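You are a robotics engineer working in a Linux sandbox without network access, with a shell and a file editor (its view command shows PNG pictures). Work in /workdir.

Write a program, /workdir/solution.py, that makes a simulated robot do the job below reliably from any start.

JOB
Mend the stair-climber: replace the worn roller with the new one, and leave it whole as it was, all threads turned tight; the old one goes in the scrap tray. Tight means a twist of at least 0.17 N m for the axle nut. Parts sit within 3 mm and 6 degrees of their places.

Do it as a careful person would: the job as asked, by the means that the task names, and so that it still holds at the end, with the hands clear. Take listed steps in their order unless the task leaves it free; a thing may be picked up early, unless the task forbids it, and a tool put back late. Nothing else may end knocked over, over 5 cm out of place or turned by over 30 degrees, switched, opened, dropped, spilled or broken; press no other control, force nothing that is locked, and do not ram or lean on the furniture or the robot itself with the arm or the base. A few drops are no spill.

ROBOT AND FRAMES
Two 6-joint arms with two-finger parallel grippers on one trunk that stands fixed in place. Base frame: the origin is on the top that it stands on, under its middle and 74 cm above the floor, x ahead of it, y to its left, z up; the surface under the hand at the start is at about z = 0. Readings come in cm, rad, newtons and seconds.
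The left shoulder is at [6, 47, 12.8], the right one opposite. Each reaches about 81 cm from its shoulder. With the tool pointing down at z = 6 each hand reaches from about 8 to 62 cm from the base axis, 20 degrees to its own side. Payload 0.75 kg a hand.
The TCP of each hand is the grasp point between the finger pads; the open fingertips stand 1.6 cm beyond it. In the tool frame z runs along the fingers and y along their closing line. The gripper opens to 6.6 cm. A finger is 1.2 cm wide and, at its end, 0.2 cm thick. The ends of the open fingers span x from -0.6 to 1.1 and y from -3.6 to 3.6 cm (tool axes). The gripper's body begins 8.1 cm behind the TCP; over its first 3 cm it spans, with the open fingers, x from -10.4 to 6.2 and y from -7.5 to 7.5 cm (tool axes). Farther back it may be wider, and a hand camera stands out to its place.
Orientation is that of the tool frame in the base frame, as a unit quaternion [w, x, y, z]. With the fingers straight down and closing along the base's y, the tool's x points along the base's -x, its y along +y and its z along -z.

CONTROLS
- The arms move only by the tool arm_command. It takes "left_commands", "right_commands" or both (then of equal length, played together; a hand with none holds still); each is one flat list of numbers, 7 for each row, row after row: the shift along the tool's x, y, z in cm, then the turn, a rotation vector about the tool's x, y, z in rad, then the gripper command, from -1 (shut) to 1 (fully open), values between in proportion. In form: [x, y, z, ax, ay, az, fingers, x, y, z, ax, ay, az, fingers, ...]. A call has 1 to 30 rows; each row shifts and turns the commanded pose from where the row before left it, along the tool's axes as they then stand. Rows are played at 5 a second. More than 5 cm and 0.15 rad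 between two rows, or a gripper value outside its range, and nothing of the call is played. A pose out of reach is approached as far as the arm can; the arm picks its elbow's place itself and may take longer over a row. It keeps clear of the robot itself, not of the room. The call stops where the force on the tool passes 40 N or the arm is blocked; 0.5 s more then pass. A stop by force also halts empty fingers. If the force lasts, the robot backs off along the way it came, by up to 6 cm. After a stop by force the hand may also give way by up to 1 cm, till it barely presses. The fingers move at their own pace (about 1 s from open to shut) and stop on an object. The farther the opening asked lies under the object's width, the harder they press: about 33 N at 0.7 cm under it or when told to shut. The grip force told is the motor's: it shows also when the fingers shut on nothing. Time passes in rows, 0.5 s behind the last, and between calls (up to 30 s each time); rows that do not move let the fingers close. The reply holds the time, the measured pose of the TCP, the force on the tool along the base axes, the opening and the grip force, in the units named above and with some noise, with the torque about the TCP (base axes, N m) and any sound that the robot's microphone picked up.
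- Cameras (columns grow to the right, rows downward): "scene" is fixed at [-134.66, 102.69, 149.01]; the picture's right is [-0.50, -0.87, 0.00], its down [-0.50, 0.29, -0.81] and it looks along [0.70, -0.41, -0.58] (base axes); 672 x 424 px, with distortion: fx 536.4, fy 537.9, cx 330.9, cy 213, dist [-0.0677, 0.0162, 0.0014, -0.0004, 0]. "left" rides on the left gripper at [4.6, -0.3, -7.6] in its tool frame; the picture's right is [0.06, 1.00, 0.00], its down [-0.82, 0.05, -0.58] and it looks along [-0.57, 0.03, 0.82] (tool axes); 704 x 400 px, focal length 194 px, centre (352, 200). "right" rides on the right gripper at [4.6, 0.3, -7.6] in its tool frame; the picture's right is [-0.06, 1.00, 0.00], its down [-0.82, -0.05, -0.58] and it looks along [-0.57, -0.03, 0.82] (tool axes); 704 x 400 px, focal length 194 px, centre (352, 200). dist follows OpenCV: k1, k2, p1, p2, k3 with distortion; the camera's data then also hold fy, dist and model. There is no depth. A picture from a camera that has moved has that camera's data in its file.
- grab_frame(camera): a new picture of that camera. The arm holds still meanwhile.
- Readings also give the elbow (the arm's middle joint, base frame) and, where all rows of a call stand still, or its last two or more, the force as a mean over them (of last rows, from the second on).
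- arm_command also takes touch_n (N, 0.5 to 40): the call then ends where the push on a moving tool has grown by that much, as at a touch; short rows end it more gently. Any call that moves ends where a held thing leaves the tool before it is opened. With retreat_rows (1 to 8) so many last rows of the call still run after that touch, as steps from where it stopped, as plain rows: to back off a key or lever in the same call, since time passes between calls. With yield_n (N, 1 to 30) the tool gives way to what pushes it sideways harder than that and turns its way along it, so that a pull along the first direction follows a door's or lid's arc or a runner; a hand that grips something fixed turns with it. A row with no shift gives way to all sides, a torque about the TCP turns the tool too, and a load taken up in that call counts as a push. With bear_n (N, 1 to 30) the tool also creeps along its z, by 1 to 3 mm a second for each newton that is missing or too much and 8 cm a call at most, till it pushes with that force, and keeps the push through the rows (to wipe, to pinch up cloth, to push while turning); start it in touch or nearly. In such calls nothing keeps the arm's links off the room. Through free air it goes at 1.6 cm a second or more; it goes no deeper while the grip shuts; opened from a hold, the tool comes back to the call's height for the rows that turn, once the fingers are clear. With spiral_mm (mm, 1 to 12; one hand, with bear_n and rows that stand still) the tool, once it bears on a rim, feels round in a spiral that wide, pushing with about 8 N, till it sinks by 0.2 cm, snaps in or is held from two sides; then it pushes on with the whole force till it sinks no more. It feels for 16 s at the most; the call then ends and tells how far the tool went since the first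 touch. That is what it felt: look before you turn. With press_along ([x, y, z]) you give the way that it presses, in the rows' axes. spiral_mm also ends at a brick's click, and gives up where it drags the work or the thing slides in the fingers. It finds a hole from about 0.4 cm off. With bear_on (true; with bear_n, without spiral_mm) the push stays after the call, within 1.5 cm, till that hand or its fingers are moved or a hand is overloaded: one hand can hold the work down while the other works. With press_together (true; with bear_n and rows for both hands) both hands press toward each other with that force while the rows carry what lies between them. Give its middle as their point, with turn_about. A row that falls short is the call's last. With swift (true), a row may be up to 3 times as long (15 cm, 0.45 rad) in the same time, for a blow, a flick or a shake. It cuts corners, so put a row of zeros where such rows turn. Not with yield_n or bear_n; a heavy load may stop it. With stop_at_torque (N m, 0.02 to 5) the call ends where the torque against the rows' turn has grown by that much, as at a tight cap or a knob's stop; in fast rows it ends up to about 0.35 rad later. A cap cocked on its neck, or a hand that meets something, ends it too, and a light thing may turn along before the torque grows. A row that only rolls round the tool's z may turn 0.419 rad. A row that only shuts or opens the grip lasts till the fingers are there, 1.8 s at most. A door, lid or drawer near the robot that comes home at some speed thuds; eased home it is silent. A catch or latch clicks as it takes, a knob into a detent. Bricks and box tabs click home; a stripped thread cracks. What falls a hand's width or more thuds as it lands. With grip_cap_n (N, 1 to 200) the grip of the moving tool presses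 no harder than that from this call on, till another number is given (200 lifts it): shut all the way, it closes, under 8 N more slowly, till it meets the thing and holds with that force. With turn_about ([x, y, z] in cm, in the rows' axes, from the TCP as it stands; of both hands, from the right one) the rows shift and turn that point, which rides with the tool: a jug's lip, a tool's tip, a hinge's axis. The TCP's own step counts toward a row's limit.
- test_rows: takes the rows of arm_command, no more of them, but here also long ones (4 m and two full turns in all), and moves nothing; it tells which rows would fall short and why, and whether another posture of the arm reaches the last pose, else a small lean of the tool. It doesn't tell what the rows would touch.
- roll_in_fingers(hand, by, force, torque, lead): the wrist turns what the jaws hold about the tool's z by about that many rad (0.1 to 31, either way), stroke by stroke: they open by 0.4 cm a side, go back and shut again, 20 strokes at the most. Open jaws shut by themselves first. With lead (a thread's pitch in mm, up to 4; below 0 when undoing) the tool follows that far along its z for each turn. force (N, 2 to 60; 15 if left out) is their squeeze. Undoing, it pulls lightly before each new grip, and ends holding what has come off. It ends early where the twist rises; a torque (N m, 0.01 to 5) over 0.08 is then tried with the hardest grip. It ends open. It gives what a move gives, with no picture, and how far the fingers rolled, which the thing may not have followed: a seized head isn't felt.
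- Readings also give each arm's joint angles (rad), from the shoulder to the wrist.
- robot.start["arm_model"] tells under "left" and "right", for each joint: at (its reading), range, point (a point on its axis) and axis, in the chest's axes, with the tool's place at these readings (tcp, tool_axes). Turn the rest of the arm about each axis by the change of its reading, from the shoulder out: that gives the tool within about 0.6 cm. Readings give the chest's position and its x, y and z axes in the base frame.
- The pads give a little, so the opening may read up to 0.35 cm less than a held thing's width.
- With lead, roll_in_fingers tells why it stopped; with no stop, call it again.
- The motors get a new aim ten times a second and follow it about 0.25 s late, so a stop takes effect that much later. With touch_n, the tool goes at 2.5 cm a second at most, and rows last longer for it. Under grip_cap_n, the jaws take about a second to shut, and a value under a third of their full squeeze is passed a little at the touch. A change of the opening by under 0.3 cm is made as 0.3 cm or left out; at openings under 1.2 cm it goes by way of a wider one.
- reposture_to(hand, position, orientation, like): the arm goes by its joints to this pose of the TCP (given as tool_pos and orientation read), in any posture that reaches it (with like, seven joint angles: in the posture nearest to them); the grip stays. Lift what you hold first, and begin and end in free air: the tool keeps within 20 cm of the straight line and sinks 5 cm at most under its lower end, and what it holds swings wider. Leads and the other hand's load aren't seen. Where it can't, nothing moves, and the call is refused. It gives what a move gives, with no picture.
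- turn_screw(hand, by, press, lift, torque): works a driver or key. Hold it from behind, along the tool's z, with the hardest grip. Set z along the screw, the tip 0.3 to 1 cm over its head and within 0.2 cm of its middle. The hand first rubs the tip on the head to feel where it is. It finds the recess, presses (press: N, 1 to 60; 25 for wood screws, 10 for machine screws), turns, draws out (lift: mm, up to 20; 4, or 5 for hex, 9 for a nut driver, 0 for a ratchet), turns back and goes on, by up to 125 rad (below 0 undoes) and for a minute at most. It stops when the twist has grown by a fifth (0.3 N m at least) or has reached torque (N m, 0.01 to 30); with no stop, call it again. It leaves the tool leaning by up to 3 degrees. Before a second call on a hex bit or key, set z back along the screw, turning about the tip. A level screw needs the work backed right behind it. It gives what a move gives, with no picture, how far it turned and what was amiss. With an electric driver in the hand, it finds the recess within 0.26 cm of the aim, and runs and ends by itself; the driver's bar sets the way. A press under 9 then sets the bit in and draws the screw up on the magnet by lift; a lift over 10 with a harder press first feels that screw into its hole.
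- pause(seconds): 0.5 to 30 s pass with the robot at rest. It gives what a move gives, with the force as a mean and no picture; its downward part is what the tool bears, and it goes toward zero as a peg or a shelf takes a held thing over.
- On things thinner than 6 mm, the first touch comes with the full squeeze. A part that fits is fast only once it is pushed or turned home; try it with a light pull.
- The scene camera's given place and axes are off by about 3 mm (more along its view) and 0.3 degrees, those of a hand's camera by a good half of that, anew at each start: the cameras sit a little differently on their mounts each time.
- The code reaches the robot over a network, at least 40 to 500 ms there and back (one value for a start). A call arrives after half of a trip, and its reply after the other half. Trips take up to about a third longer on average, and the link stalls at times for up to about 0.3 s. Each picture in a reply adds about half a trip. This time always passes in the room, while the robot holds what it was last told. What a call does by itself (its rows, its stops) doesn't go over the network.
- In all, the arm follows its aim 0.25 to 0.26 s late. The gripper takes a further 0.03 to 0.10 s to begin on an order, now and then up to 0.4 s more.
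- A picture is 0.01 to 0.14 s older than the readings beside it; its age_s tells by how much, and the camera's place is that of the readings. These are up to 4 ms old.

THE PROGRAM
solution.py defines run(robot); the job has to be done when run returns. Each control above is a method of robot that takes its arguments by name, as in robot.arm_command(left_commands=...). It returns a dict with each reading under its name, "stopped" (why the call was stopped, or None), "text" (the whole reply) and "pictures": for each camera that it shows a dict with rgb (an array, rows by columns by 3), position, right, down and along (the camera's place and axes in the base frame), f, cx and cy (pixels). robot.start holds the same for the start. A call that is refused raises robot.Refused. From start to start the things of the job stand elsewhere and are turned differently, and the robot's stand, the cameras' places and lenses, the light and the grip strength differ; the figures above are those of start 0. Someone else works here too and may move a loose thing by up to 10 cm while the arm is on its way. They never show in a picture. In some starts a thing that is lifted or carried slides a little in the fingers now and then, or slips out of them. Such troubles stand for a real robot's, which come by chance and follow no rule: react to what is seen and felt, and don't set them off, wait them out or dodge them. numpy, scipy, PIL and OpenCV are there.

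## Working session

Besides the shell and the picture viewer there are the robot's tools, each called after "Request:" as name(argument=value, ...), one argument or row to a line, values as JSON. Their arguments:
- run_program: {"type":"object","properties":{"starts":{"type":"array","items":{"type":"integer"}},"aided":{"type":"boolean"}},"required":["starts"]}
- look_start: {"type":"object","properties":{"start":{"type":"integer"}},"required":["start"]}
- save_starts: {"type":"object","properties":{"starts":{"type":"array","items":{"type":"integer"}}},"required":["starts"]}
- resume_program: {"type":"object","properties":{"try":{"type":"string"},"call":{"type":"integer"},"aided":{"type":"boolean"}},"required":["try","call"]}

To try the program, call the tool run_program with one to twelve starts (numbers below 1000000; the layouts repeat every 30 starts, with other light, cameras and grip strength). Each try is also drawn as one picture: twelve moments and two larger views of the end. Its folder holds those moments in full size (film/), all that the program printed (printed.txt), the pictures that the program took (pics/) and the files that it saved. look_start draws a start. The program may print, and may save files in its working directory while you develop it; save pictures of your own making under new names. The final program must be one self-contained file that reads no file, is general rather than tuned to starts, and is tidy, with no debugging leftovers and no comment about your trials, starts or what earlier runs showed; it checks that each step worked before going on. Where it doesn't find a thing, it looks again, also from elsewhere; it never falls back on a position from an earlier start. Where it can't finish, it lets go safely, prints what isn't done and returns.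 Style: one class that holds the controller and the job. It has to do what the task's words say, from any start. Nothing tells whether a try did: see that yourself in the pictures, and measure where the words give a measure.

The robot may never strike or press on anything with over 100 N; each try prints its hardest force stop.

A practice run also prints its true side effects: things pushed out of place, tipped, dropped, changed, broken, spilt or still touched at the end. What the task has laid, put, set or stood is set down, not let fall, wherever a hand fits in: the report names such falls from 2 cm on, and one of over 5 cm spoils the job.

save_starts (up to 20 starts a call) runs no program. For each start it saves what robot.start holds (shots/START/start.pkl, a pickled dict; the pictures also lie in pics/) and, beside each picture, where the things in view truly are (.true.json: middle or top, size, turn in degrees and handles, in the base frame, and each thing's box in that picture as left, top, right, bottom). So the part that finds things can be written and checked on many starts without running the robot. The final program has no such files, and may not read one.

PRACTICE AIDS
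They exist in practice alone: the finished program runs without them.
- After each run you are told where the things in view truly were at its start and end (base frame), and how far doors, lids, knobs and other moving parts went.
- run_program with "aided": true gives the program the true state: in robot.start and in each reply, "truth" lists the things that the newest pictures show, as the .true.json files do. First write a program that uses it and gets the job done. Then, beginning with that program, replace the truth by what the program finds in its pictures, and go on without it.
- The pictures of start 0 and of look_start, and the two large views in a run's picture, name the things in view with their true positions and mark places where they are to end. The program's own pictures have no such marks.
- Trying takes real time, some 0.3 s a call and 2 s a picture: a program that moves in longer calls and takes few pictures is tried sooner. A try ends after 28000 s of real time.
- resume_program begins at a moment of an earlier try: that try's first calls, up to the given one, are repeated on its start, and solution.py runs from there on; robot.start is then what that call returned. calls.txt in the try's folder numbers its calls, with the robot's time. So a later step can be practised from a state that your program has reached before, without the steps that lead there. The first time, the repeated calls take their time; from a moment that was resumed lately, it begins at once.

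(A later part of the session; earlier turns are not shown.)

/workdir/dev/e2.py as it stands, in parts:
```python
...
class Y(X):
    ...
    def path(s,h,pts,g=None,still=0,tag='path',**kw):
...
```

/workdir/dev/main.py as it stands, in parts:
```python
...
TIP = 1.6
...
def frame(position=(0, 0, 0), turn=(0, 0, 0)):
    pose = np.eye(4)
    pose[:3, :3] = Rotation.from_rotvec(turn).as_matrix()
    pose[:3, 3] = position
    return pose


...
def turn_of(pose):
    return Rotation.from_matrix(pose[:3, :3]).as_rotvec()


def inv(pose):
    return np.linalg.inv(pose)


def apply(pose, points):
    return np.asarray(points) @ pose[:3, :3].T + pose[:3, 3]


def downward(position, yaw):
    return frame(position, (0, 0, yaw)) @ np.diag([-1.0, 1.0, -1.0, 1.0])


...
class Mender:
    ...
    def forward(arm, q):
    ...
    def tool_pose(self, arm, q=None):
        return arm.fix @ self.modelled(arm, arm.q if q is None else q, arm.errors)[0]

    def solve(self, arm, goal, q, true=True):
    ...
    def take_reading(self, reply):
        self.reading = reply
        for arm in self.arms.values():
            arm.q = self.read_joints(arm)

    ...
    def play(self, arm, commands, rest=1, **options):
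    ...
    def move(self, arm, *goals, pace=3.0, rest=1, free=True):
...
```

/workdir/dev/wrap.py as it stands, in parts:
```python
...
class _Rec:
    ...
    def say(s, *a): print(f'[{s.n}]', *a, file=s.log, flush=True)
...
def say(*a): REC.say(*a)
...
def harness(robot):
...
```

View /workdir/m.png

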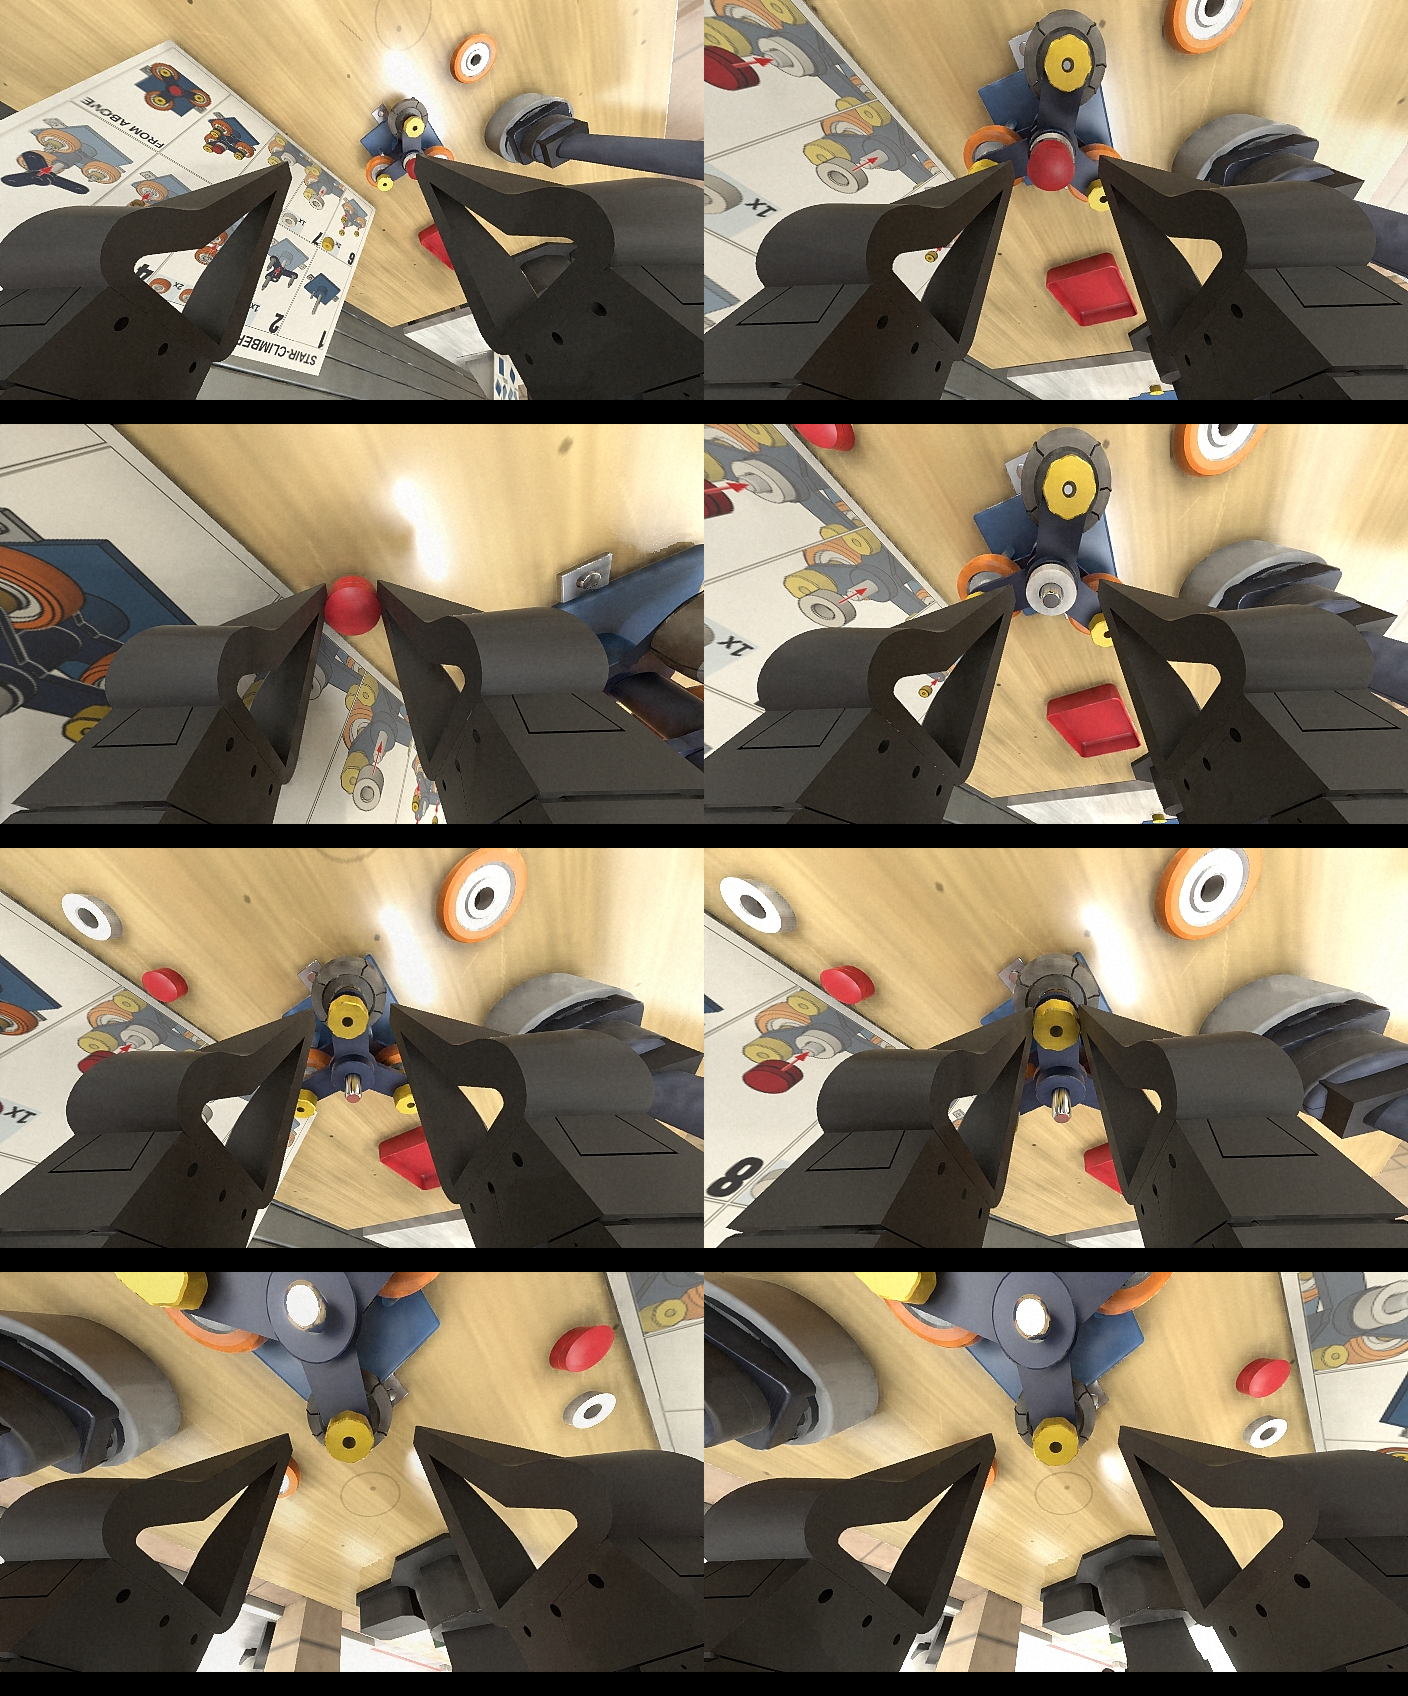

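```bash
cd /workdir; cat > dev/e5.py <<'EOF'
def run(robot):
    robot=harness(robot); m=Mender(robot); R=m.arms['right']; L=m.arms['left']; rad=np.radians
    m.move(L,downward((22,36,26),rad(-30)))
    m.move(R,downward((19,-22,27),rad(55)))
    m.move(R,downward((14,-22,14),rad(74)),downward((14,-22,10),rad(74)),rest=4)
    rec=[]
    def step(d,rest):
        m.play(R,[R.command+d],rest=rest); rec.append((R.command.copy(),R.q.copy(),m.reading['clock'],m.reading['right_wrist_force']))
    u=np.array([1,2.5,1.5,1.2,1.2,1.2])*1e-3
    for sgn,n in ((1,16),(-1,26),(1,26)):
        for i in range(n): step(sgn*u,1)
    for i in range(8): step(0*u,1)
    for sgn,n in ((-1,7),(1,7)):
        for i in range(n): step(sgn*u*4,1)
        for i in range(4): step(0*u,1)
    _pk.dump(rec,open('rec.pkl','wb'))
EOF
cat dev/main.py dev/wrap.py dev/e5.py > solution.py
```

```text
(no output)
```

Request:
run_program(
  starts=[0,1,16],
  aided=true,
)

```text
start 0: the program ran to its end; ended at 115 s after 101 calls; force stops 0; side effects: none; picture: runs/008_start0/film.png
truly, at the start (base frame, cm): inner star plate middle [17.8, -10.0, 5.4], turned -90.0 degrees; trolley roller middle [21.7, -10.0, 4.7], turned -90.0 degrees; trolley roller middle [13.9, -5.5, 4.7], turned -90.0 degrees; roller middle [2.6, -14.3, 1.0], turned -66.0 degrees; outer star plate middle [17.8, -10.0, 7.5], turned -90.0 degrees; axle nut middle [21.7, -10.0, 8.0], turned -90.0 degrees; axle nut middle [13.9, -5.5, 8.0], turned -90.0 degrees; hub cap middle [16.5, -10.0, 10.2], turned -90.0 degrees; worn roller middle [13.9, -14.5, 4.7], turned -90.0 degrees; scrap top [19.5, 19.9, 0.4], turned -85.0 degrees; climber leaflet middle [40.4, -21.1, 13.3], turned -85.0 degrees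; scrap tray middle [19.5, 19.9, 1.5], turned -85.0 degrees
truly, at the end (base frame, cm): inner star plate middle [17.8, -10.0, 5.4], turned -90.0 degrees; trolley roller middle [21.7, -10.0, 4.7], turned -90.0 degrees; brass spacer middle [21.7, -10.0, 6.2], turned -90.0 degrees; trolley roller middle [13.9, -5.5, 4.7], turned -90.0 degrees; brass spacer middle [13.9, -5.5, 6.2], turned -90.0 degrees; roller middle [2.6, -14.3, 1.0], turned -66.0 degrees; brass spacer middle [13.9, -14.5, 6.2], turned -90.0 degrees; outer star plate middle [17.8, -10.0, 7.5], turned -90.0 degrees; hub collar middle [16.5, -10.0, 8.7], turned -90.0 degrees; axle nut middle [21.7, -10.0, 8.0], turned -90.0 degrees; axle nut middle [13.9, -5.5, 8.0], turned -90.0 degrees; axle nut middle [13.9, -14.5, 8.0], turned -90.0 degrees; hub cap middle [16.5, -10.0, 10.2], turned -90.0 degrees; worn roller middle [13.9, -14.5, 4.7], turned -90.0 degrees; scrap top [19.5, 19.9, 0.4], turned -85.0 degrees; climber leaflet middle [40.4, -21.1, 13.3], turned -85.0 degrees

start 1: the program ran to its end; ended at 110 s after 101 calls; force stops 0; side effects: none; picture: runs/008_start1/film.png
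truly, at the start (base frame, cm): inner star plate middle [27.8, -10.0, 5.4], turned -90.0 degrees; trolley roller middle [31.7, -10.0, 4.7], turned -90.0 degrees; brass spacer middle [31.7, -10.0, 6.2], turned -90.0 degrees; trolley roller middle [23.9, -5.5, 4.7], turned -90.0 degrees; roller middle [22.1, -29.3, 1.0], turned 121.0 degrees; outer star plate middle [27.8, -10.0, 7.5], turned -90.0 degrees; hub collar middle [26.5, -10.0, 8.7], turned -90.0 degrees; axle nut middle [31.7, -10.0, 8.0], turned -90.0 degrees; axle nut middle [23.9, -5.5, 8.0], turned -90.0 degrees; axle nut middle [23.9, -14.5, 8.0], turned -90.0 degrees; hub cap middle [26.5, -10.0, 10.2], turned -90.0 degrees; worn roller middle [23.9, -14.5, 4.7], turned -90.0 degrees; scrap top [14.1, 14.9, 0.4], turned -124.0 degrees; climber leaflet middle [48.9, 3.5, 13.3], turned -82.0 degrees; scrap tray middle [14.1, 14.9, 1.5], turned -124.0 degrees
truly, at the end (base frame, cm): inner star plate middle [27.8, -10.0, 5.4], turned -90.0 degrees; trolley roller middle [31.7, -10.0, 4.7], turned -90.0 degrees; brass spacer middle [31.7, -10.0, 6.2], turned -90.0 degrees; trolley roller middle [23.9, -5.5, 4.7], turned -90.0 degrees; brass spacer middle [23.9, -5.5, 6.2], turned -90.0 degrees; roller middle [22.1, -29.3, 1.0], turned 121.0 degrees; brass spacer middle [23.9, -14.5, 6.2], turned -90.0 degrees; outer star plate middle [27.8, -10.0, 7.5], turned -90.0 degrees; hub collar middle [26.5, -10.0, 8.7], turned -90.0 degrees; axle nut middle [31.7, -10.0, 8.0], turned -90.0 degrees; axle nut middle [23.9, -5.5, 8.0], turned -90.0 degrees; axle nut middle [23.9, -14.5, 8.0], turned -90.0 degrees; hub cap middle [26.5, -10.0, 10.2], turned -90.0 degrees; worn roller middle [23.9, -14.5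, 4.7], turned -90.0 degrees; scrap top [14.1, 14.9, 0.4], turned -124.0 degrees; scrap tray middle [14.1, 14.9, 1.5], turned -124.0 degrees

start 16: the program ran to its end; ended at 124 s after 101 calls; force stops 0; side effects: none; picture: runs/008_start16/film.png
truly, at the start (base frame, cm): inner star plate middle [17.8, -10.0, 5.4], turned -90.0 degrees; trolley roller middle [21.7, -10.0, 4.7], turned -90.0 degrees; brass spacer middle [21.7, -10.0, 6.2], turned -90.0 degrees; trolley roller middle [13.9, -5.5, 4.7], turned -90.0 degrees; roller middle [23.5, -31.5, 1.0], turned -82.0 degrees; outer star plate middle [17.8, -10.0, 7.5], turned -90.0 degrees; hub collar middle [16.5, -10.0, 8.7], turned -90.0 degrees; axle nut middle [21.7, -10.0, 8.0], turned -90.0 degrees; axle nut middle [13.9, -5.5, 8.0], turned -90.0 degrees; axle nut middle [13.9, -14.5, 8.0], turned -90.0 degrees; hub cap middle [16.5, -10.0, 10.2], turned -90.0 degrees; worn roller middle [13.9, -14.5, 4.7], turned -90.0 degrees; scrap top [15.0, 20.7, 0.4], turned -78.0 degrees; climber leaflet middle [42.0, 2.1, 13.3], turned -89.0 degrees; scrap tray middle [15.0, 20.7, 1.5], turned -78.0 degrees
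truly, at the end (base frame, cm): inner star plate middle [17.8, -10.0, 5.4], turned -90.0 degrees; trolley roller middle [21.7, -10.0, 4.7], turned -90.0 degrees; brass spacer middle [21.7, -10.0, 6.2], turned -90.0 degrees; trolley roller middle [13.9, -5.5, 4.7], turned -90.0 degrees; brass spacer middle [13.9, -5.5, 6.2], turned -90.0 degrees; roller middle [23.5, -31.5, 1.0], turned -82.0 degrees; brass spacer middle [13.9, -14.5, 6.2], turned -90.0 degrees; outer star plate middle [17.8, -10.0, 7.5], turned -90.0 degrees; hub collar middle [16.5, -10.0, 8.7], turned -90.0 degrees; axle nut middle [21.7, -10.0, 8.0], turned -90.0 degrees; axle nut middle [13.9, -5.5, 8.0], turned -90.0 degrees; axle nut middle [13.9, -14.5, 8.0], turned -90.0 degrees; hub cap middle [16.5, -10.0, 10.2], turned -90.0 degrees; worn roller middle [13.9, -14.5, 4.7], turned -90.0 degrees; scrap top [15.0, 20.7, 0.4], turned -78.0 degrees; scrap tray middle [15.0, 20.7, 1.5], turned -78.0 degrees
```

```bash
cd /workdir; python3 -c "import matplotlib; print(matplotlib.__version__)"; cat > dev/plot.py <<'EOF'
import numpy as np, cv2
def panel(series,w=420,h=260,title=''):
    im=np.full((h,w,3),255,'u1'); X=np.concatenate([s[0] for s in series]);Y=np.concatenate([s[1] for s in series])
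    x0,x1,y0,y1=X.min(),X.max()+1e-9,Y.min(),Y.max()+1e-9
    cols=[(200,0,0),(0,140,0),(0,0,220),(0,150,200),(150,0,150)]
    for k,(x,y) in enumerate(series):
        p=np.c_[30+(np.array(x)-x0)/(x1-x0)*(w-40),h-20-(np.array(y)-y0)/(y1-y0)*(h-40)].astype('i4')
        cv2.polylines(im,[p],False,cols[k%5],1,cv2.LINE_AA)
        for a in p: cv2.circle(im,tuple(int(t) for t in a),2,cols[k%5],-1)
    cv2.putText(im,f'{title} x[{x0:.1f},{x1:.1f}] y[{y0:.1f},{y1:.1f}]',(5,12),0,0.42,(0,0,0),1,cv2.LINE_AA); return im
EOF
python3 - <<'EOF'
import pickle,numpy as np,cv2,sys
sys.path.insert(0,'/workdir/dev'); from plot import panel
rows=[]
for j in range(6):
    row=[]
    for s in (0,1,16):
        rec=pickle.load(open(f'/workdir/runs/008_start{s}/rec.pkl','rb'))
        c=np.array([r[0][j] for r in rec]);q=np.array([r[1][j] for r in rec]); n=np.arange(len(c))
        row.append(panel([(n,(c-q[0])*1e3),(n,(q-q[0])*1e3)],w=520,h=230,title=f's{s} J{j+1}'))
    rows.append(np.hstack(row))
cv2.imwrite('/workdir/m.png',np.vstack(rows))
EOF
```

```text
Traceback (most recent call last):
  File "<string>", line 1, in <module>
    import matplotlib; print(matplotlib.__version__)
    ^^^^^^^^^^^^^^^^^
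ModuleNotFoundError: No module named 'matplotlib'
```

View /workdir/m.png

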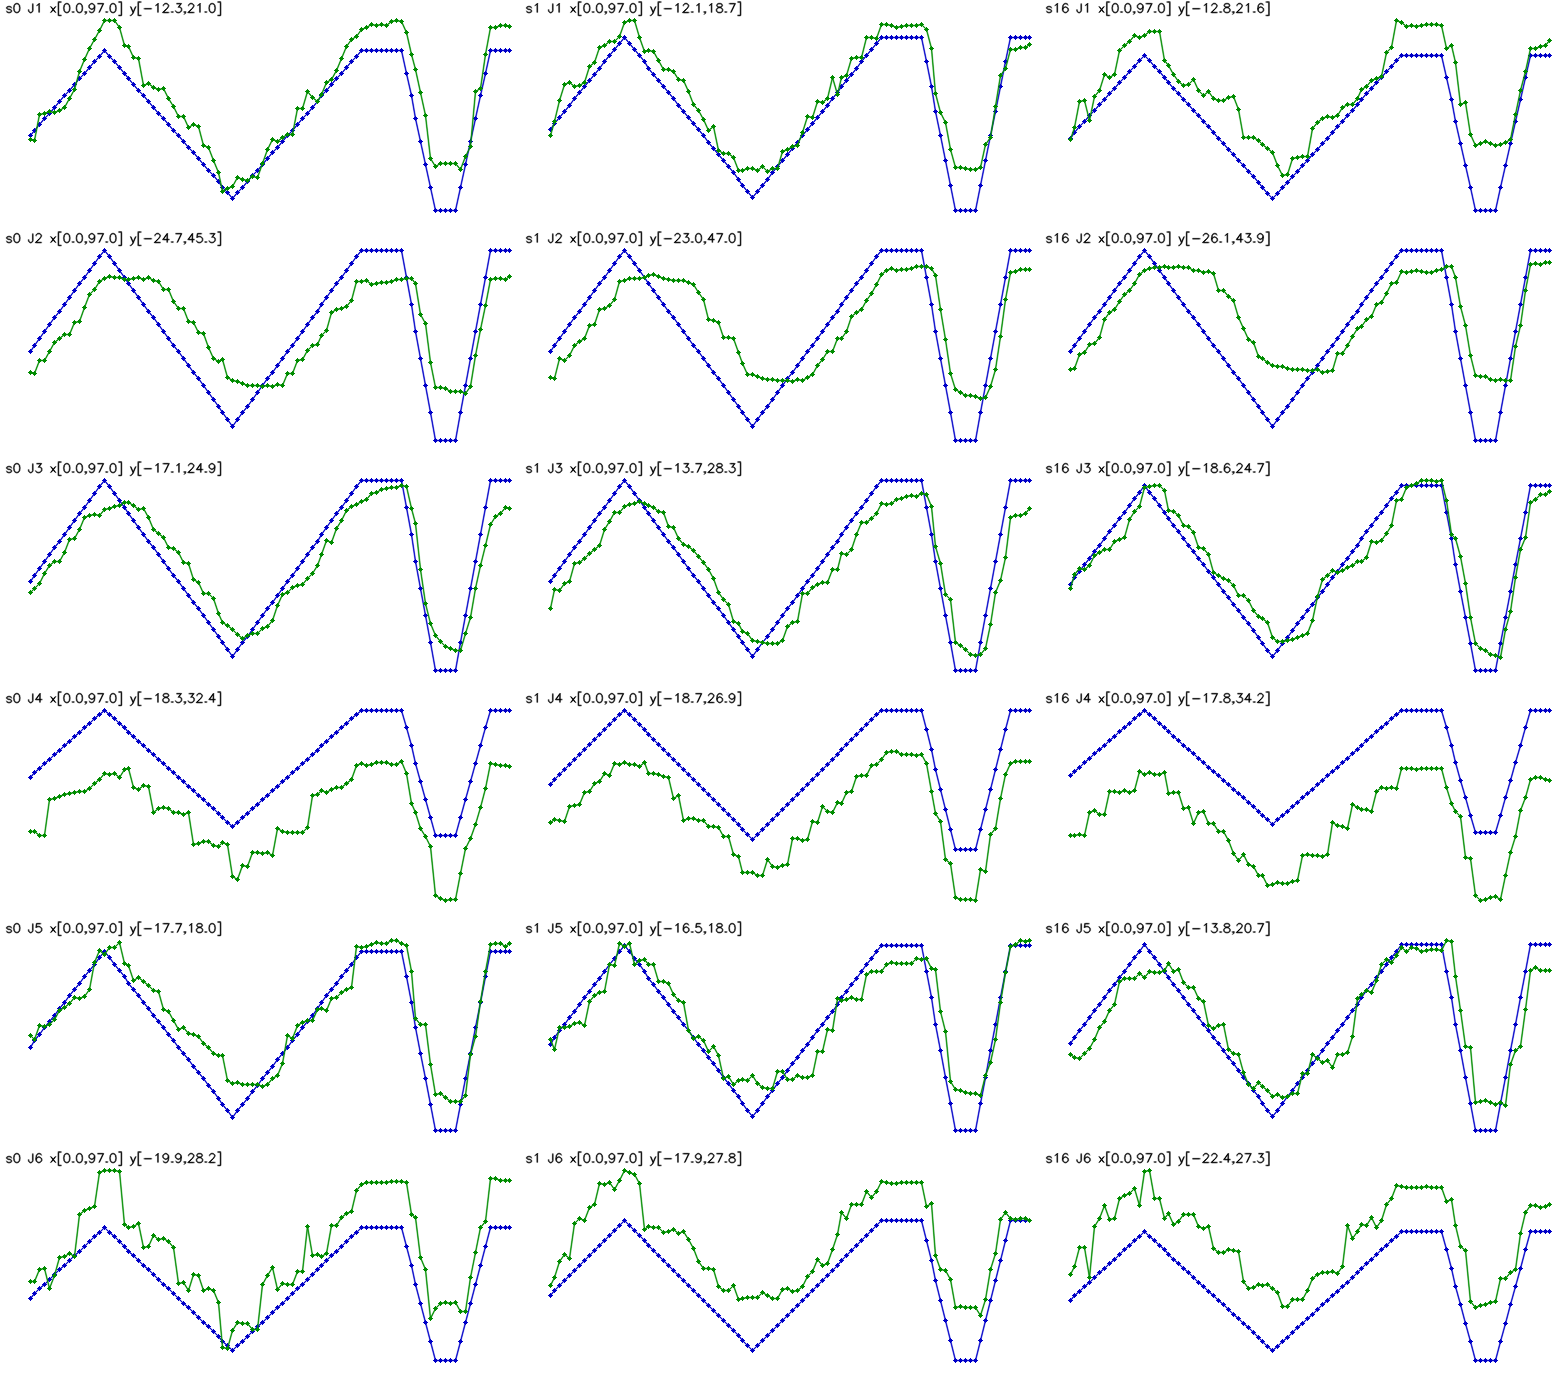

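```bash
cd /workdir; cat > dev/e5.py <<'EOF'
def run(robot):
    robot=harness(robot); m=Mender(robot); R=m.arms['right']; L=m.arms['left']; rad=np.radians
    m.move(L,downward((22,36,26),rad(-30)))
    m.move(R,downward((19,-22,27),rad(55)))
    m.move(R,downward((14,-22,14),rad(74)),downward((14,-22,10),rad(74)),rest=4)
    rec=[]; c=np.zeros(3); P0=m.forward(R,R.command)[0]
    def step(d,rows=1,rest=1):
        nonlocal c
        c=c+d
        m.take_reading(robot.arm_command(right_commands=[float(t) for t in np.array(d)/rows].__add__([0,0,0,1.0])*rows+[0,0,0,0,0,0,1.0]*rest))
        P=inv(P0)@m.forward(R,R.q)[0]
        rec.append((c.copy(),P[:3,3],turn_of(P),R.q.copy(),m.reading['right_tool_pos']))
    for i in range(6): step(np.zeros(3))
    for i in range(14): step(np.array([0.002,0,0])*(-1)**i)
    for ax in range(3):
        for sgn,n in ((1,15),(-1,25),(1,10)):
            for i in range(n): step(sgn*np.eye(3)[ax]*0.025)
    for i in range(10): step(np.array([0.002,0,0])*(-1)**i,rows=5,rest=0)
    _pk.dump(rec,open('rec.pkl','wb'))
EOF
cat dev/main.py dev/wrap.py dev/e5.py > solution.py
```

```text
(no output)
```

Request:
run_program(
  starts=[0,16],
  aided=true,
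)

```text
start 0: the program ran to its end; ended at 210 s after 183 calls; force stops 0; side effects: none; picture: runs/009_start0/film.png
truly, at the start (base frame, cm): inner star plate middle [17.8, -10.0, 5.4], turned -90.0 degrees; trolley roller middle [21.7, -10.0, 4.7], turned -90.0 degrees; trolley roller middle [13.9, -5.5, 4.7], turned -90.0 degrees; roller middle [2.6, -14.3, 1.0], turned -66.0 degrees; outer star plate middle [17.8, -10.0, 7.5], turned -90.0 degrees; axle nut middle [21.7, -10.0, 8.0], turned -90.0 degrees; axle nut middle [13.9, -5.5, 8.0], turned -90.0 degrees; hub cap middle [16.5, -10.0, 10.2], turned -90.0 degrees; worn roller middle [13.9, -14.5, 4.7], turned -90.0 degrees; scrap top [19.5, 19.9, 0.4], turned -85.0 degrees; climber leaflet middle [40.4, -21.1, 13.3], turned -85.0 degrees; scrap tray middle [19.5, 19.9, 1.5], turned -85.0 degrees
truly, at the end (base frame, cm): inner star plate middle [17.8, -10.0, 5.4], turned -90.0 degrees; trolley roller middle [21.7, -10.0, 4.7], turned -90.0 degrees; brass spacer middle [21.7, -10.0, 6.2], turned -90.0 degrees; trolley roller middle [13.9, -5.5, 4.7], turned -90.0 degrees; brass spacer middle [13.9, -5.5, 6.2], turned -90.0 degrees; roller middle [2.6, -14.3, 1.0], turned -66.0 degrees; brass spacer middle [13.9, -14.5, 6.2], turned -90.0 degrees; outer star plate middle [17.8, -10.0, 7.5], turned -90.0 degrees; hub collar middle [16.5, -10.0, 8.7], turned -90.0 degrees; axle nut middle [21.7, -10.0, 8.0], turned -90.0 degrees; axle nut middle [13.9, -5.5, 8.0], turned -90.0 degrees; axle nut middle [13.9, -14.5, 8.0], turned -90.0 degrees; hub cap middle [16.5, -10.0, 10.2], turned -90.0 degrees; worn roller middle [13.9, -14.5, 4.7], turned -90.0 degrees; scrap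 top [19.5, 19.9, 0.4], turned -85.0 degrees; climber leaflet middle [40.4, -21.1, 13.3], turned -85.0 degrees

start 16: the program ran to its end; ended at 225 s after 183 calls; force stops 0; side effects: none; picture: runs/009_start16/film.png
truly, at the start (base frame, cm): inner star plate middle [17.8, -10.0, 5.4], turned -90.0 degrees; trolley roller middle [21.7, -10.0, 4.7], turned -90.0 degrees; brass spacer middle [21.7, -10.0, 6.2], turned -90.0 degrees; trolley roller middle [13.9, -5.5, 4.7], turned -90.0 degrees; roller middle [23.5, -31.5, 1.0], turned -82.0 degrees; outer star plate middle [17.8, -10.0, 7.5], turned -90.0 degrees; hub collar middle [16.5, -10.0, 8.7], turned -90.0 degrees; axle nut middle [21.7, -10.0, 8.0], turned -90.0 degrees; axle nut middle [13.9, -5.5, 8.0], turned -90.0 degrees; axle nut middle [13.9, -14.5, 8.0], turned -90.0 degrees; hub cap middle [16.5, -10.0, 10.2], turned -90.0 degrees; worn roller middle [13.9, -14.5, 4.7], turned -90.0 degrees; scrap top [15.0, 20.7, 0.4], turned -78.0 degrees; climber leaflet middle [42.0, 2.1, 13.3], turned -89.0 degrees; scrap tray middle [15.0, 20.7, 1.5], turned -78.0 degrees
truly, at the end (base frame, cm): inner star plate middle [17.8, -10.0, 5.4], turned -90.0 degrees; trolley roller middle [21.7, -10.0, 4.7], turned -90.0 degrees; brass spacer middle [21.7, -10.0, 6.2], turned -90.0 degrees; trolley roller middle [13.9, -5.5, 4.7], turned -90.0 degrees; brass spacer middle [13.9, -5.5, 6.2], turned -90.0 degrees; roller middle [23.5, -31.5, 1.0], turned -82.0 degrees; brass spacer middle [13.9, -14.5, 6.2], turned -90.0 degrees; outer star plate middle [17.8, -10.0, 7.5], turned -90.0 degrees; hub collar middle [16.5, -10.0, 8.7], turned -90.0 degrees; axle nut middle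 [21.7, -10.0, 8.0], turned -90.0 degrees; axle nut middle [13.9, -5.5, 8.0], turned -90.0 degrees; axle nut middle [13.9, -14.5, 8.0], turned -90.0 degrees; hub cap middle [16.5, -10.0, 10.2], turned -90.0 degrees; worn roller middle [13.9, -14.5, 4.7], turned -90.0 degrees; scrap top [15.0, 20.7, 0.4], turned -78.0 degrees; scrap tray middle [15.0, 20.7, 1.5], turned -78.0 degrees
```

```bash
cd /workdir; python3 - <<'EOF'
import pickle,numpy as np,cv2,sys
sys.path.insert(0,'/workdir/dev'); from plot import panel
rows=[]
for j in range(9):
    row=[]
    for s in (0,16):
        rec=pickle.load(open(f'/workdir/runs/009_start{s}/rec.pkl','rb'))
        n=np.arange(len(rec))
        if j<3:
            c=np.array([r[0][j] for r in rec]);q=np.array([r[1][j] for r in rec])
            row.append(panel([(n,c*10),(n,q*10)],w=780,h=200,title=f's{s} xyz{j} mm'))
        else:
            q=np.array([r[3][j-3] for r in rec]); row.append(panel([(n,(q-q[0])*1e3)],w=780,h=130,title=f's{s} J{j-2}'))
    rows.append(np.hstack(row))
cv2.imwrite('/workdir/m.png',np.vstack(rows))
EOF
```

```text
(no output)
```

View /workdir/m.png

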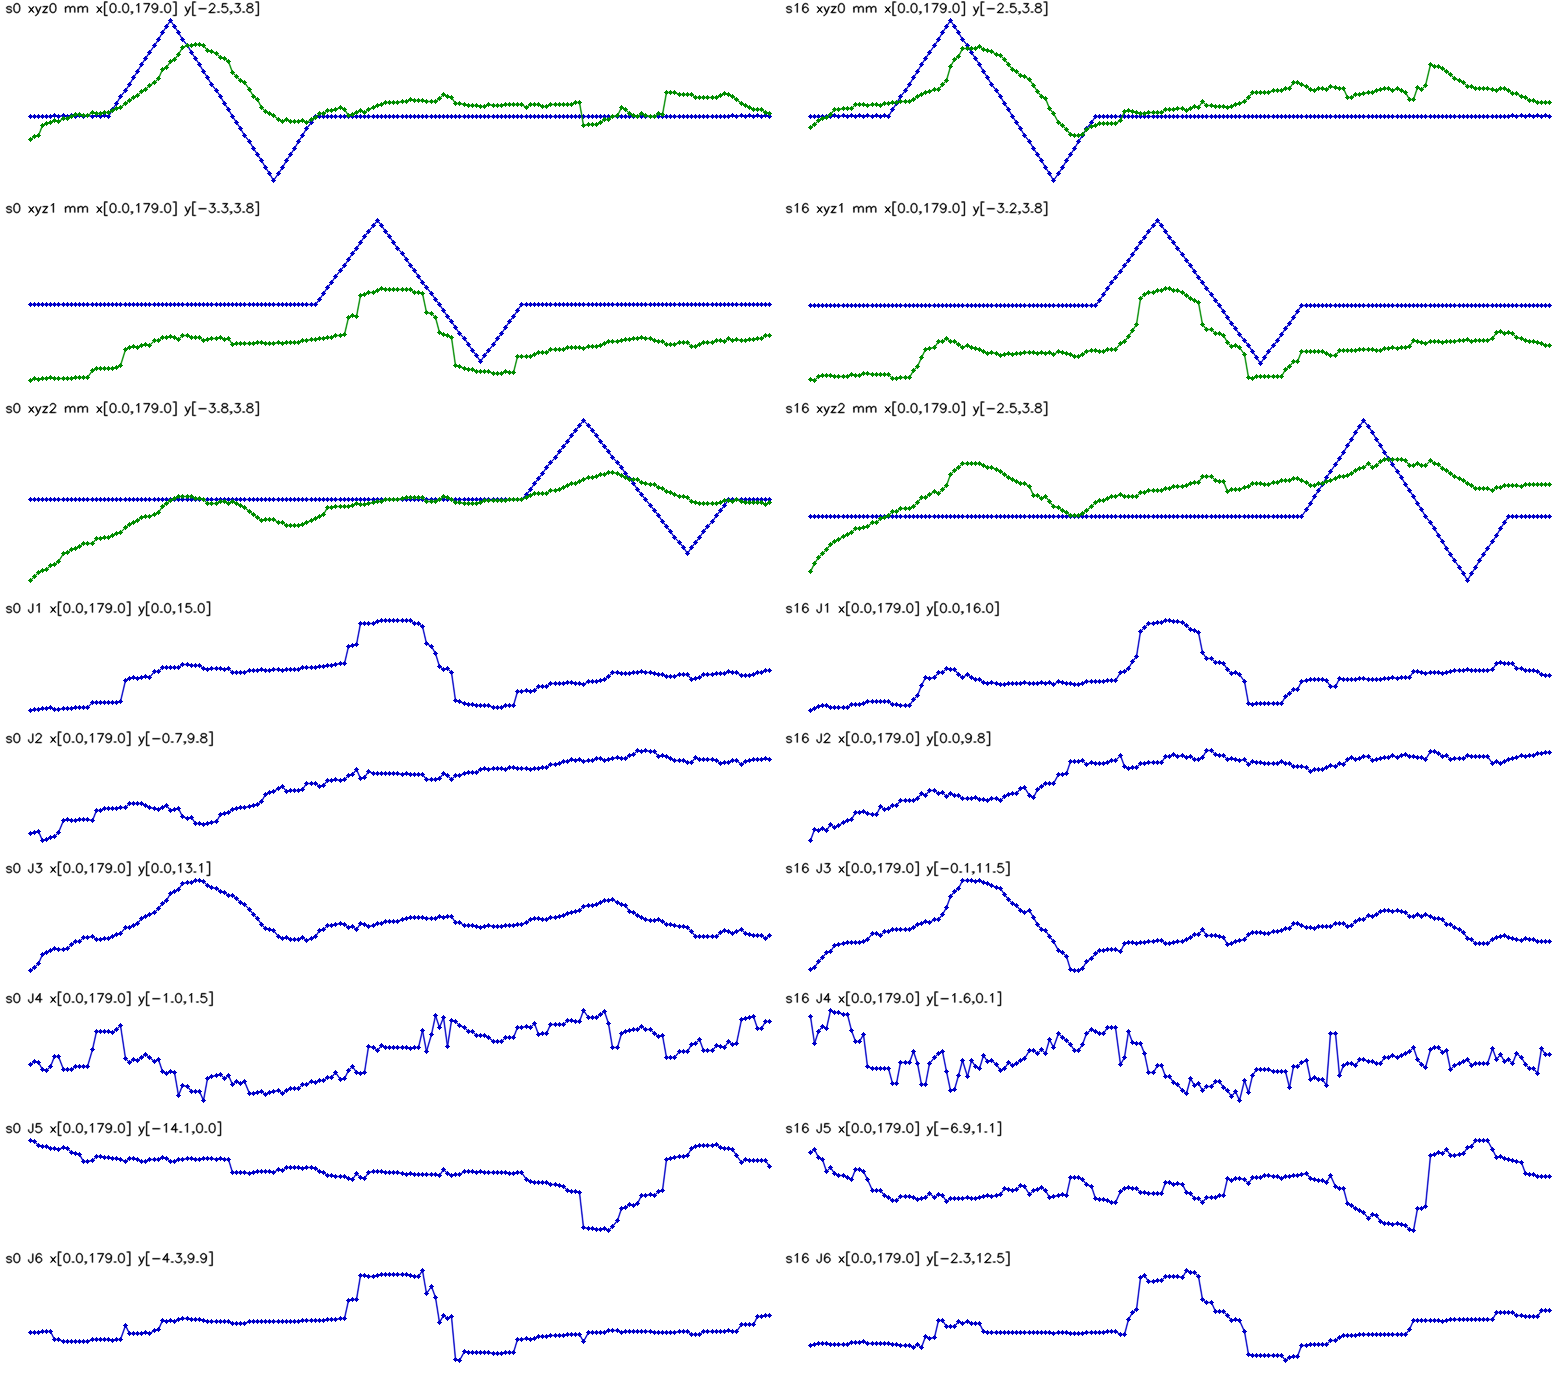

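```bash
cd /workdir; cat > dev/e5.py <<'EOF'
def run(robot):
    robot=harness(robot); m=Mender(robot); R=m.arms['right']; L=m.arms['left']; rad=np.radians
    m.move(L,downward((22,36,26),rad(-30)))
    m.move(R,downward((19,-22,27),rad(55)))
    rng=np.random.default_rng(int(abs(robot.start['right_tool_pos'][0])*100))
    T={t['name']:t for t in robot.start['truth']}; H=np.array(T['hub cap']['centre'])
    def err(g):
        p=m.tool_pose(R); e=apply(g,(0,0,TIP))-apply(p,(0,0,TIP)); r=g[:3,3]-(6,-47,0); r[2]=0; r/=np.linalg.norm(r); t=np.array([-r[1],r[0],0])
        return np.array([e@r,e@t,e[2]])
    def jac(g):
        p=m.tool_pose(R); J=m.forward(R,R.q)[1]; J[:3]+=np.cross(J[3:].T,p[:3,:3]@(0,0,TIP)).T
        r=g[:3,3]-(6,-47,0); r[2]=0; r/=np.linalg.norm(r); t=np.array([-r[1],r[0],0]); return np.array([r,t,(0,0,1)])@J[:3]
    f=lambda e:'(%2d %2d %2d)'%tuple(np.round(e*100))
    for k in range(9):
        g=downward((H[0]-4+rng.uniform(-3,3),H[1]-7+rng.uniform(-3,3),14.5),rad(rng.uniform(40,100)))
        m.move(R,frame((3,-6,4))@g,frame((0,0,2))@g,g,rest=2); out=[f(err(g))]; v='ABC'[k%3]
        for i in range(7):
            e=err(g); dq=m.solve(R,g,R.q)-R.q
            if v=='A': m.play(R,[R.command+dq],rest=1)
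            if v=='B':
                J=jac(g); d=np.zeros(6)
                if abs(e[0])>0.02: d[2]=1.5*e[0]/J[0,2]
                if abs(e[1])>0.03: d[0]=0.6*e[1]/J[1,0]; d[3]=0.6*e[1]/J[1,3]
                m.play(R,[R.command+d],rest=1)
            if v=='C':
                c=R.command+(dq if i else 0*dq)*0.8; b=m.solve(R,frame((0,0,1.2))@g,R.q)-m.solve(R,g,R.q); b[0]=0.025; b[3]=0.03; b[5]=0.03
                m.play(R,[c+b,c+b,c+b*0.6,c+b*0.3,c+b*0.1,c],rest=1)
            out.append(f(err(g)))
        m.play(R,[],rest=10); out.append('wait'+f(err(g)))
        g2=frame((0,0,-0.5))@g; d=m.solve(R,g2,R.q)-m.solve(R,g,R.q); m.play(R,[R.command+d*s for s in (0.33,0.66,1)],rest=1); out.append('down'+f(err(g2)))
        say(v,' '.join(out))
    say(jac(g))
EOF
cat dev/main.py dev/wrap.py dev/e5.py > solution.py
```

```text
(no output)
```

Request:
run_program(
  starts=[0,1,16],
  aided=true,
)

```text
start 0: the program ran to its end; ended at 159 s after 92 calls; force stops 0; side effects: none; picture: runs/010_start0/film.png
truly, at the start (base frame, cm): inner star plate middle [17.8, -10.0, 5.4], turned -90.0 degrees; trolley roller middle [21.7, -10.0, 4.7], turned -90.0 degrees; trolley roller middle [13.9, -5.5, 4.7], turned -90.0 degrees; roller middle [2.6, -14.3, 1.0], turned -66.0 degrees; outer star plate middle [17.8, -10.0, 7.5], turned -90.0 degrees; axle nut middle [21.7, -10.0, 8.0], turned -90.0 degrees; axle nut middle [13.9, -5.5, 8.0], turned -90.0 degrees; hub cap middle [16.5, -10.0, 10.2], turned -90.0 degrees; worn roller middle [13.9, -14.5, 4.7], turned -90.0 degrees; scrap top [19.5, 19.9, 0.4], turned -85.0 degrees; climber leaflet middle [40.4, -21.1, 13.3], turned -85.0 degrees; scrap tray middle [19.5, 19.9, 1.5], turned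 -85.0 degrees
truly, at the end (base frame, cm): inner star plate middle [17.8, -10.0, 5.4], turned -90.0 degrees; trolley roller middle [21.7, -10.0, 4.7], turned -90.0 degrees; brass spacer middle [21.7, -10.0, 6.2], turned -90.0 degrees; trolley roller middle [13.9, -5.5, 4.7], turned -90.0 degrees; brass spacer middle [13.9, -5.5, 6.2], turned -90.0 degrees; roller middle [2.6, -14.3, 1.0], turned -66.0 degrees; brass spacer middle [13.9, -14.5, 6.2], turned -90.0 degrees; outer star plate middle [17.8, -10.0, 7.5], turned -90.0 degrees; hub collar middle [16.5, -10.0, 8.7], turned -90.0 degrees; axle nut middle [21.7, -10.0, 8.0], turned -90.0 degrees; axle nut middle [13.9, -5.5, 8.0], turned -90.0 degrees; axle nut middle [13.9, -14.5, 8.0], turned -90.0 degrees; hub cap middle [16.5, -10.0, 10.2], turned -90.0 degrees; worn roller middle [13.9, -14.5, 4.7], turned -90.0 degrees; scrap top [19.5, 19.9, 0.4], turned -85.0 degrees; climber leaflet middle [40.4, -21.1, 13.3], turned -85.0 degrees

start 1: the program ran to its end; ended at 154 s after 92 calls; force stops 0; side effects: none; picture: runs/010_start1/film.png
truly, at the start (base frame, cm): inner star plate middle [27.8, -10.0, 5.4], turned -90.0 degrees; trolley roller middle [31.7, -10.0, 4.7], turned -90.0 degrees; brass spacer middle [31.7, -10.0, 6.2], turned -90.0 degrees; trolley roller middle [23.9, -5.5, 4.7], turned -90.0 degrees; roller middle [22.1, -29.3, 1.0], turned 121.0 degrees; outer star plate middle [27.8, -10.0, 7.5], turned -90.0 degrees; hub collar middle [26.5, -10.0, 8.7], turned -90.0 degrees; axle nut middle [31.7, -10.0, 8.0], turned -90.0 degrees; axle nut middle [23.9, -5.5, 8.0], turned -90.0 degrees; axle nut middle [23.9, -14.5, 8.0], turned -90.0 degrees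; hub cap middle [26.5, -10.0, 10.2], turned -90.0 degrees; worn roller middle [23.9, -14.5, 4.7], turned -90.0 degrees; scrap top [14.1, 14.9, 0.4], turned -124.0 degrees; climber leaflet middle [48.9, 3.5, 13.3], turned -82.0 degrees; scrap tray middle [14.1, 14.9, 1.5], turned -124.0 degrees
truly, at the end (base frame, cm): inner star plate middle [27.8, -10.0, 5.4], turned -90.0 degrees; trolley roller middle [31.7, -10.0, 4.7], turned -90.0 degrees; brass spacer middle [31.7, -10.0, 6.2], turned -90.0 degrees; trolley roller middle [23.9, -5.5, 4.7], turned -90.0 degrees; brass spacer middle [23.9, -5.5, 6.2], turned -90.0 degrees; roller middle [22.1, -29.3, 1.0], turned 121.0 degrees; outer star plate middle [27.8, -10.0, 7.5], turned -90.0 degrees; hub collar middle [26.5, -10.0, 8.7], turned -90.0 degrees; axle nut middle [31.7, -10.0, 8.0], turned -90.0 degrees; axle nut middle [23.9, -5.5, 8.0], turned -90.0 degrees; axle nut middle [23.9, -14.5, 8.0], turned -90.0 degrees; hub cap middle [26.5, -10.0, 10.2], turned -90.0 degrees; worn roller middle [23.9, -14.5, 4.7], turned -90.0 degrees; scrap top [14.1, 14.9, 0.4], turned -124.0 degrees; climber leaflet middle [48.9, 3.5, 13.3], turned -82.0 degrees; scrap tray middle [14.1, 14.9, 1.5], turned -124.0 degrees

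start 16: the program ran to its end; ended at 167 s after 92 calls; force stops 0; side effects: none; picture: runs/010_start16/film.png
truly, at the start (base frame, cm): inner star plate middle [17.8, -10.0, 5.4], turned -90.0 degrees; trolley roller middle [21.7, -10.0, 4.7], turned -90.0 degrees; brass spacer middle [21.7, -10.0, 6.2], turned -90.0 degrees; trolley roller middle [13.9, -5.5, 4.7], turned -90.0 degrees; roller middle [23.5, -31.5, 1.0], turned -82.0 degrees; outer star plate middle [17.8, -10.0, 7.5], turned -90.0 degrees; hub collar middle [16.5, -10.0, 8.7], turned -90.0 degrees; axle nut middle [21.7, -10.0, 8.0], turned -90.0 degrees; axle nut middle [13.9, -5.5, 8.0], turned -90.0 degrees; axle nut middle [13.9, -14.5, 8.0], turned -90.0 degrees; hub cap middle [16.5, -10.0, 10.2], turned -90.0 degrees; worn roller middle [13.9, -14.5, 4.7], turned -90.0 degrees; scrap top [15.0, 20.7, 0.4], turned -78.0 degrees; climber leaflet middle [42.0, 2.1, 13.3], turned -89.0 degrees; scrap tray middle [15.0, 20.7, 1.5], turned -78.0 degrees
truly, at the end (base frame, cm): inner star plate middle [17.8, -10.0, 5.4], turned -90.0 degrees; trolley roller middle [21.7, -10.0, 4.7], turned -90.0 degrees; brass spacer middle [21.7, -10.0, 6.2], turned -90.0 degrees; trolley roller middle [13.9, -5.5, 4.7], turned -90.0 degrees; brass spacer middle [13.9, -5.5, 6.2], turned -90.0 degrees; roller middle [23.5, -31.5, 1.0], turned -82.0 degrees; brass spacer middle [13.9, -14.5, 6.2], turned -90.0 degrees; outer star plate middle [17.8, -10.0, 7.5], turned -90.0 degrees; hub collar middle [16.5, -10.0, 8.7], turned -90.0 degrees; axle nut middle [21.7, -10.0, 8.0], turned -90.0 degrees; axle nut middle [13.9, -5.5, 8.0], turned -90.0 degrees; axle nut middle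 [13.9, -14.5, 8.0], turned -90.0 degrees; hub cap middle [16.5, -10.0, 10.2], turned -90.0 degrees; worn roller middle [13.9, -14.5, 4.7], turned -90.0 degrees; scrap top [15.0, 20.7, 0.4], turned -78.0 degrees; scrap tray middle [15.0, 20.7, 1.5], turned -78.0 degrees
```

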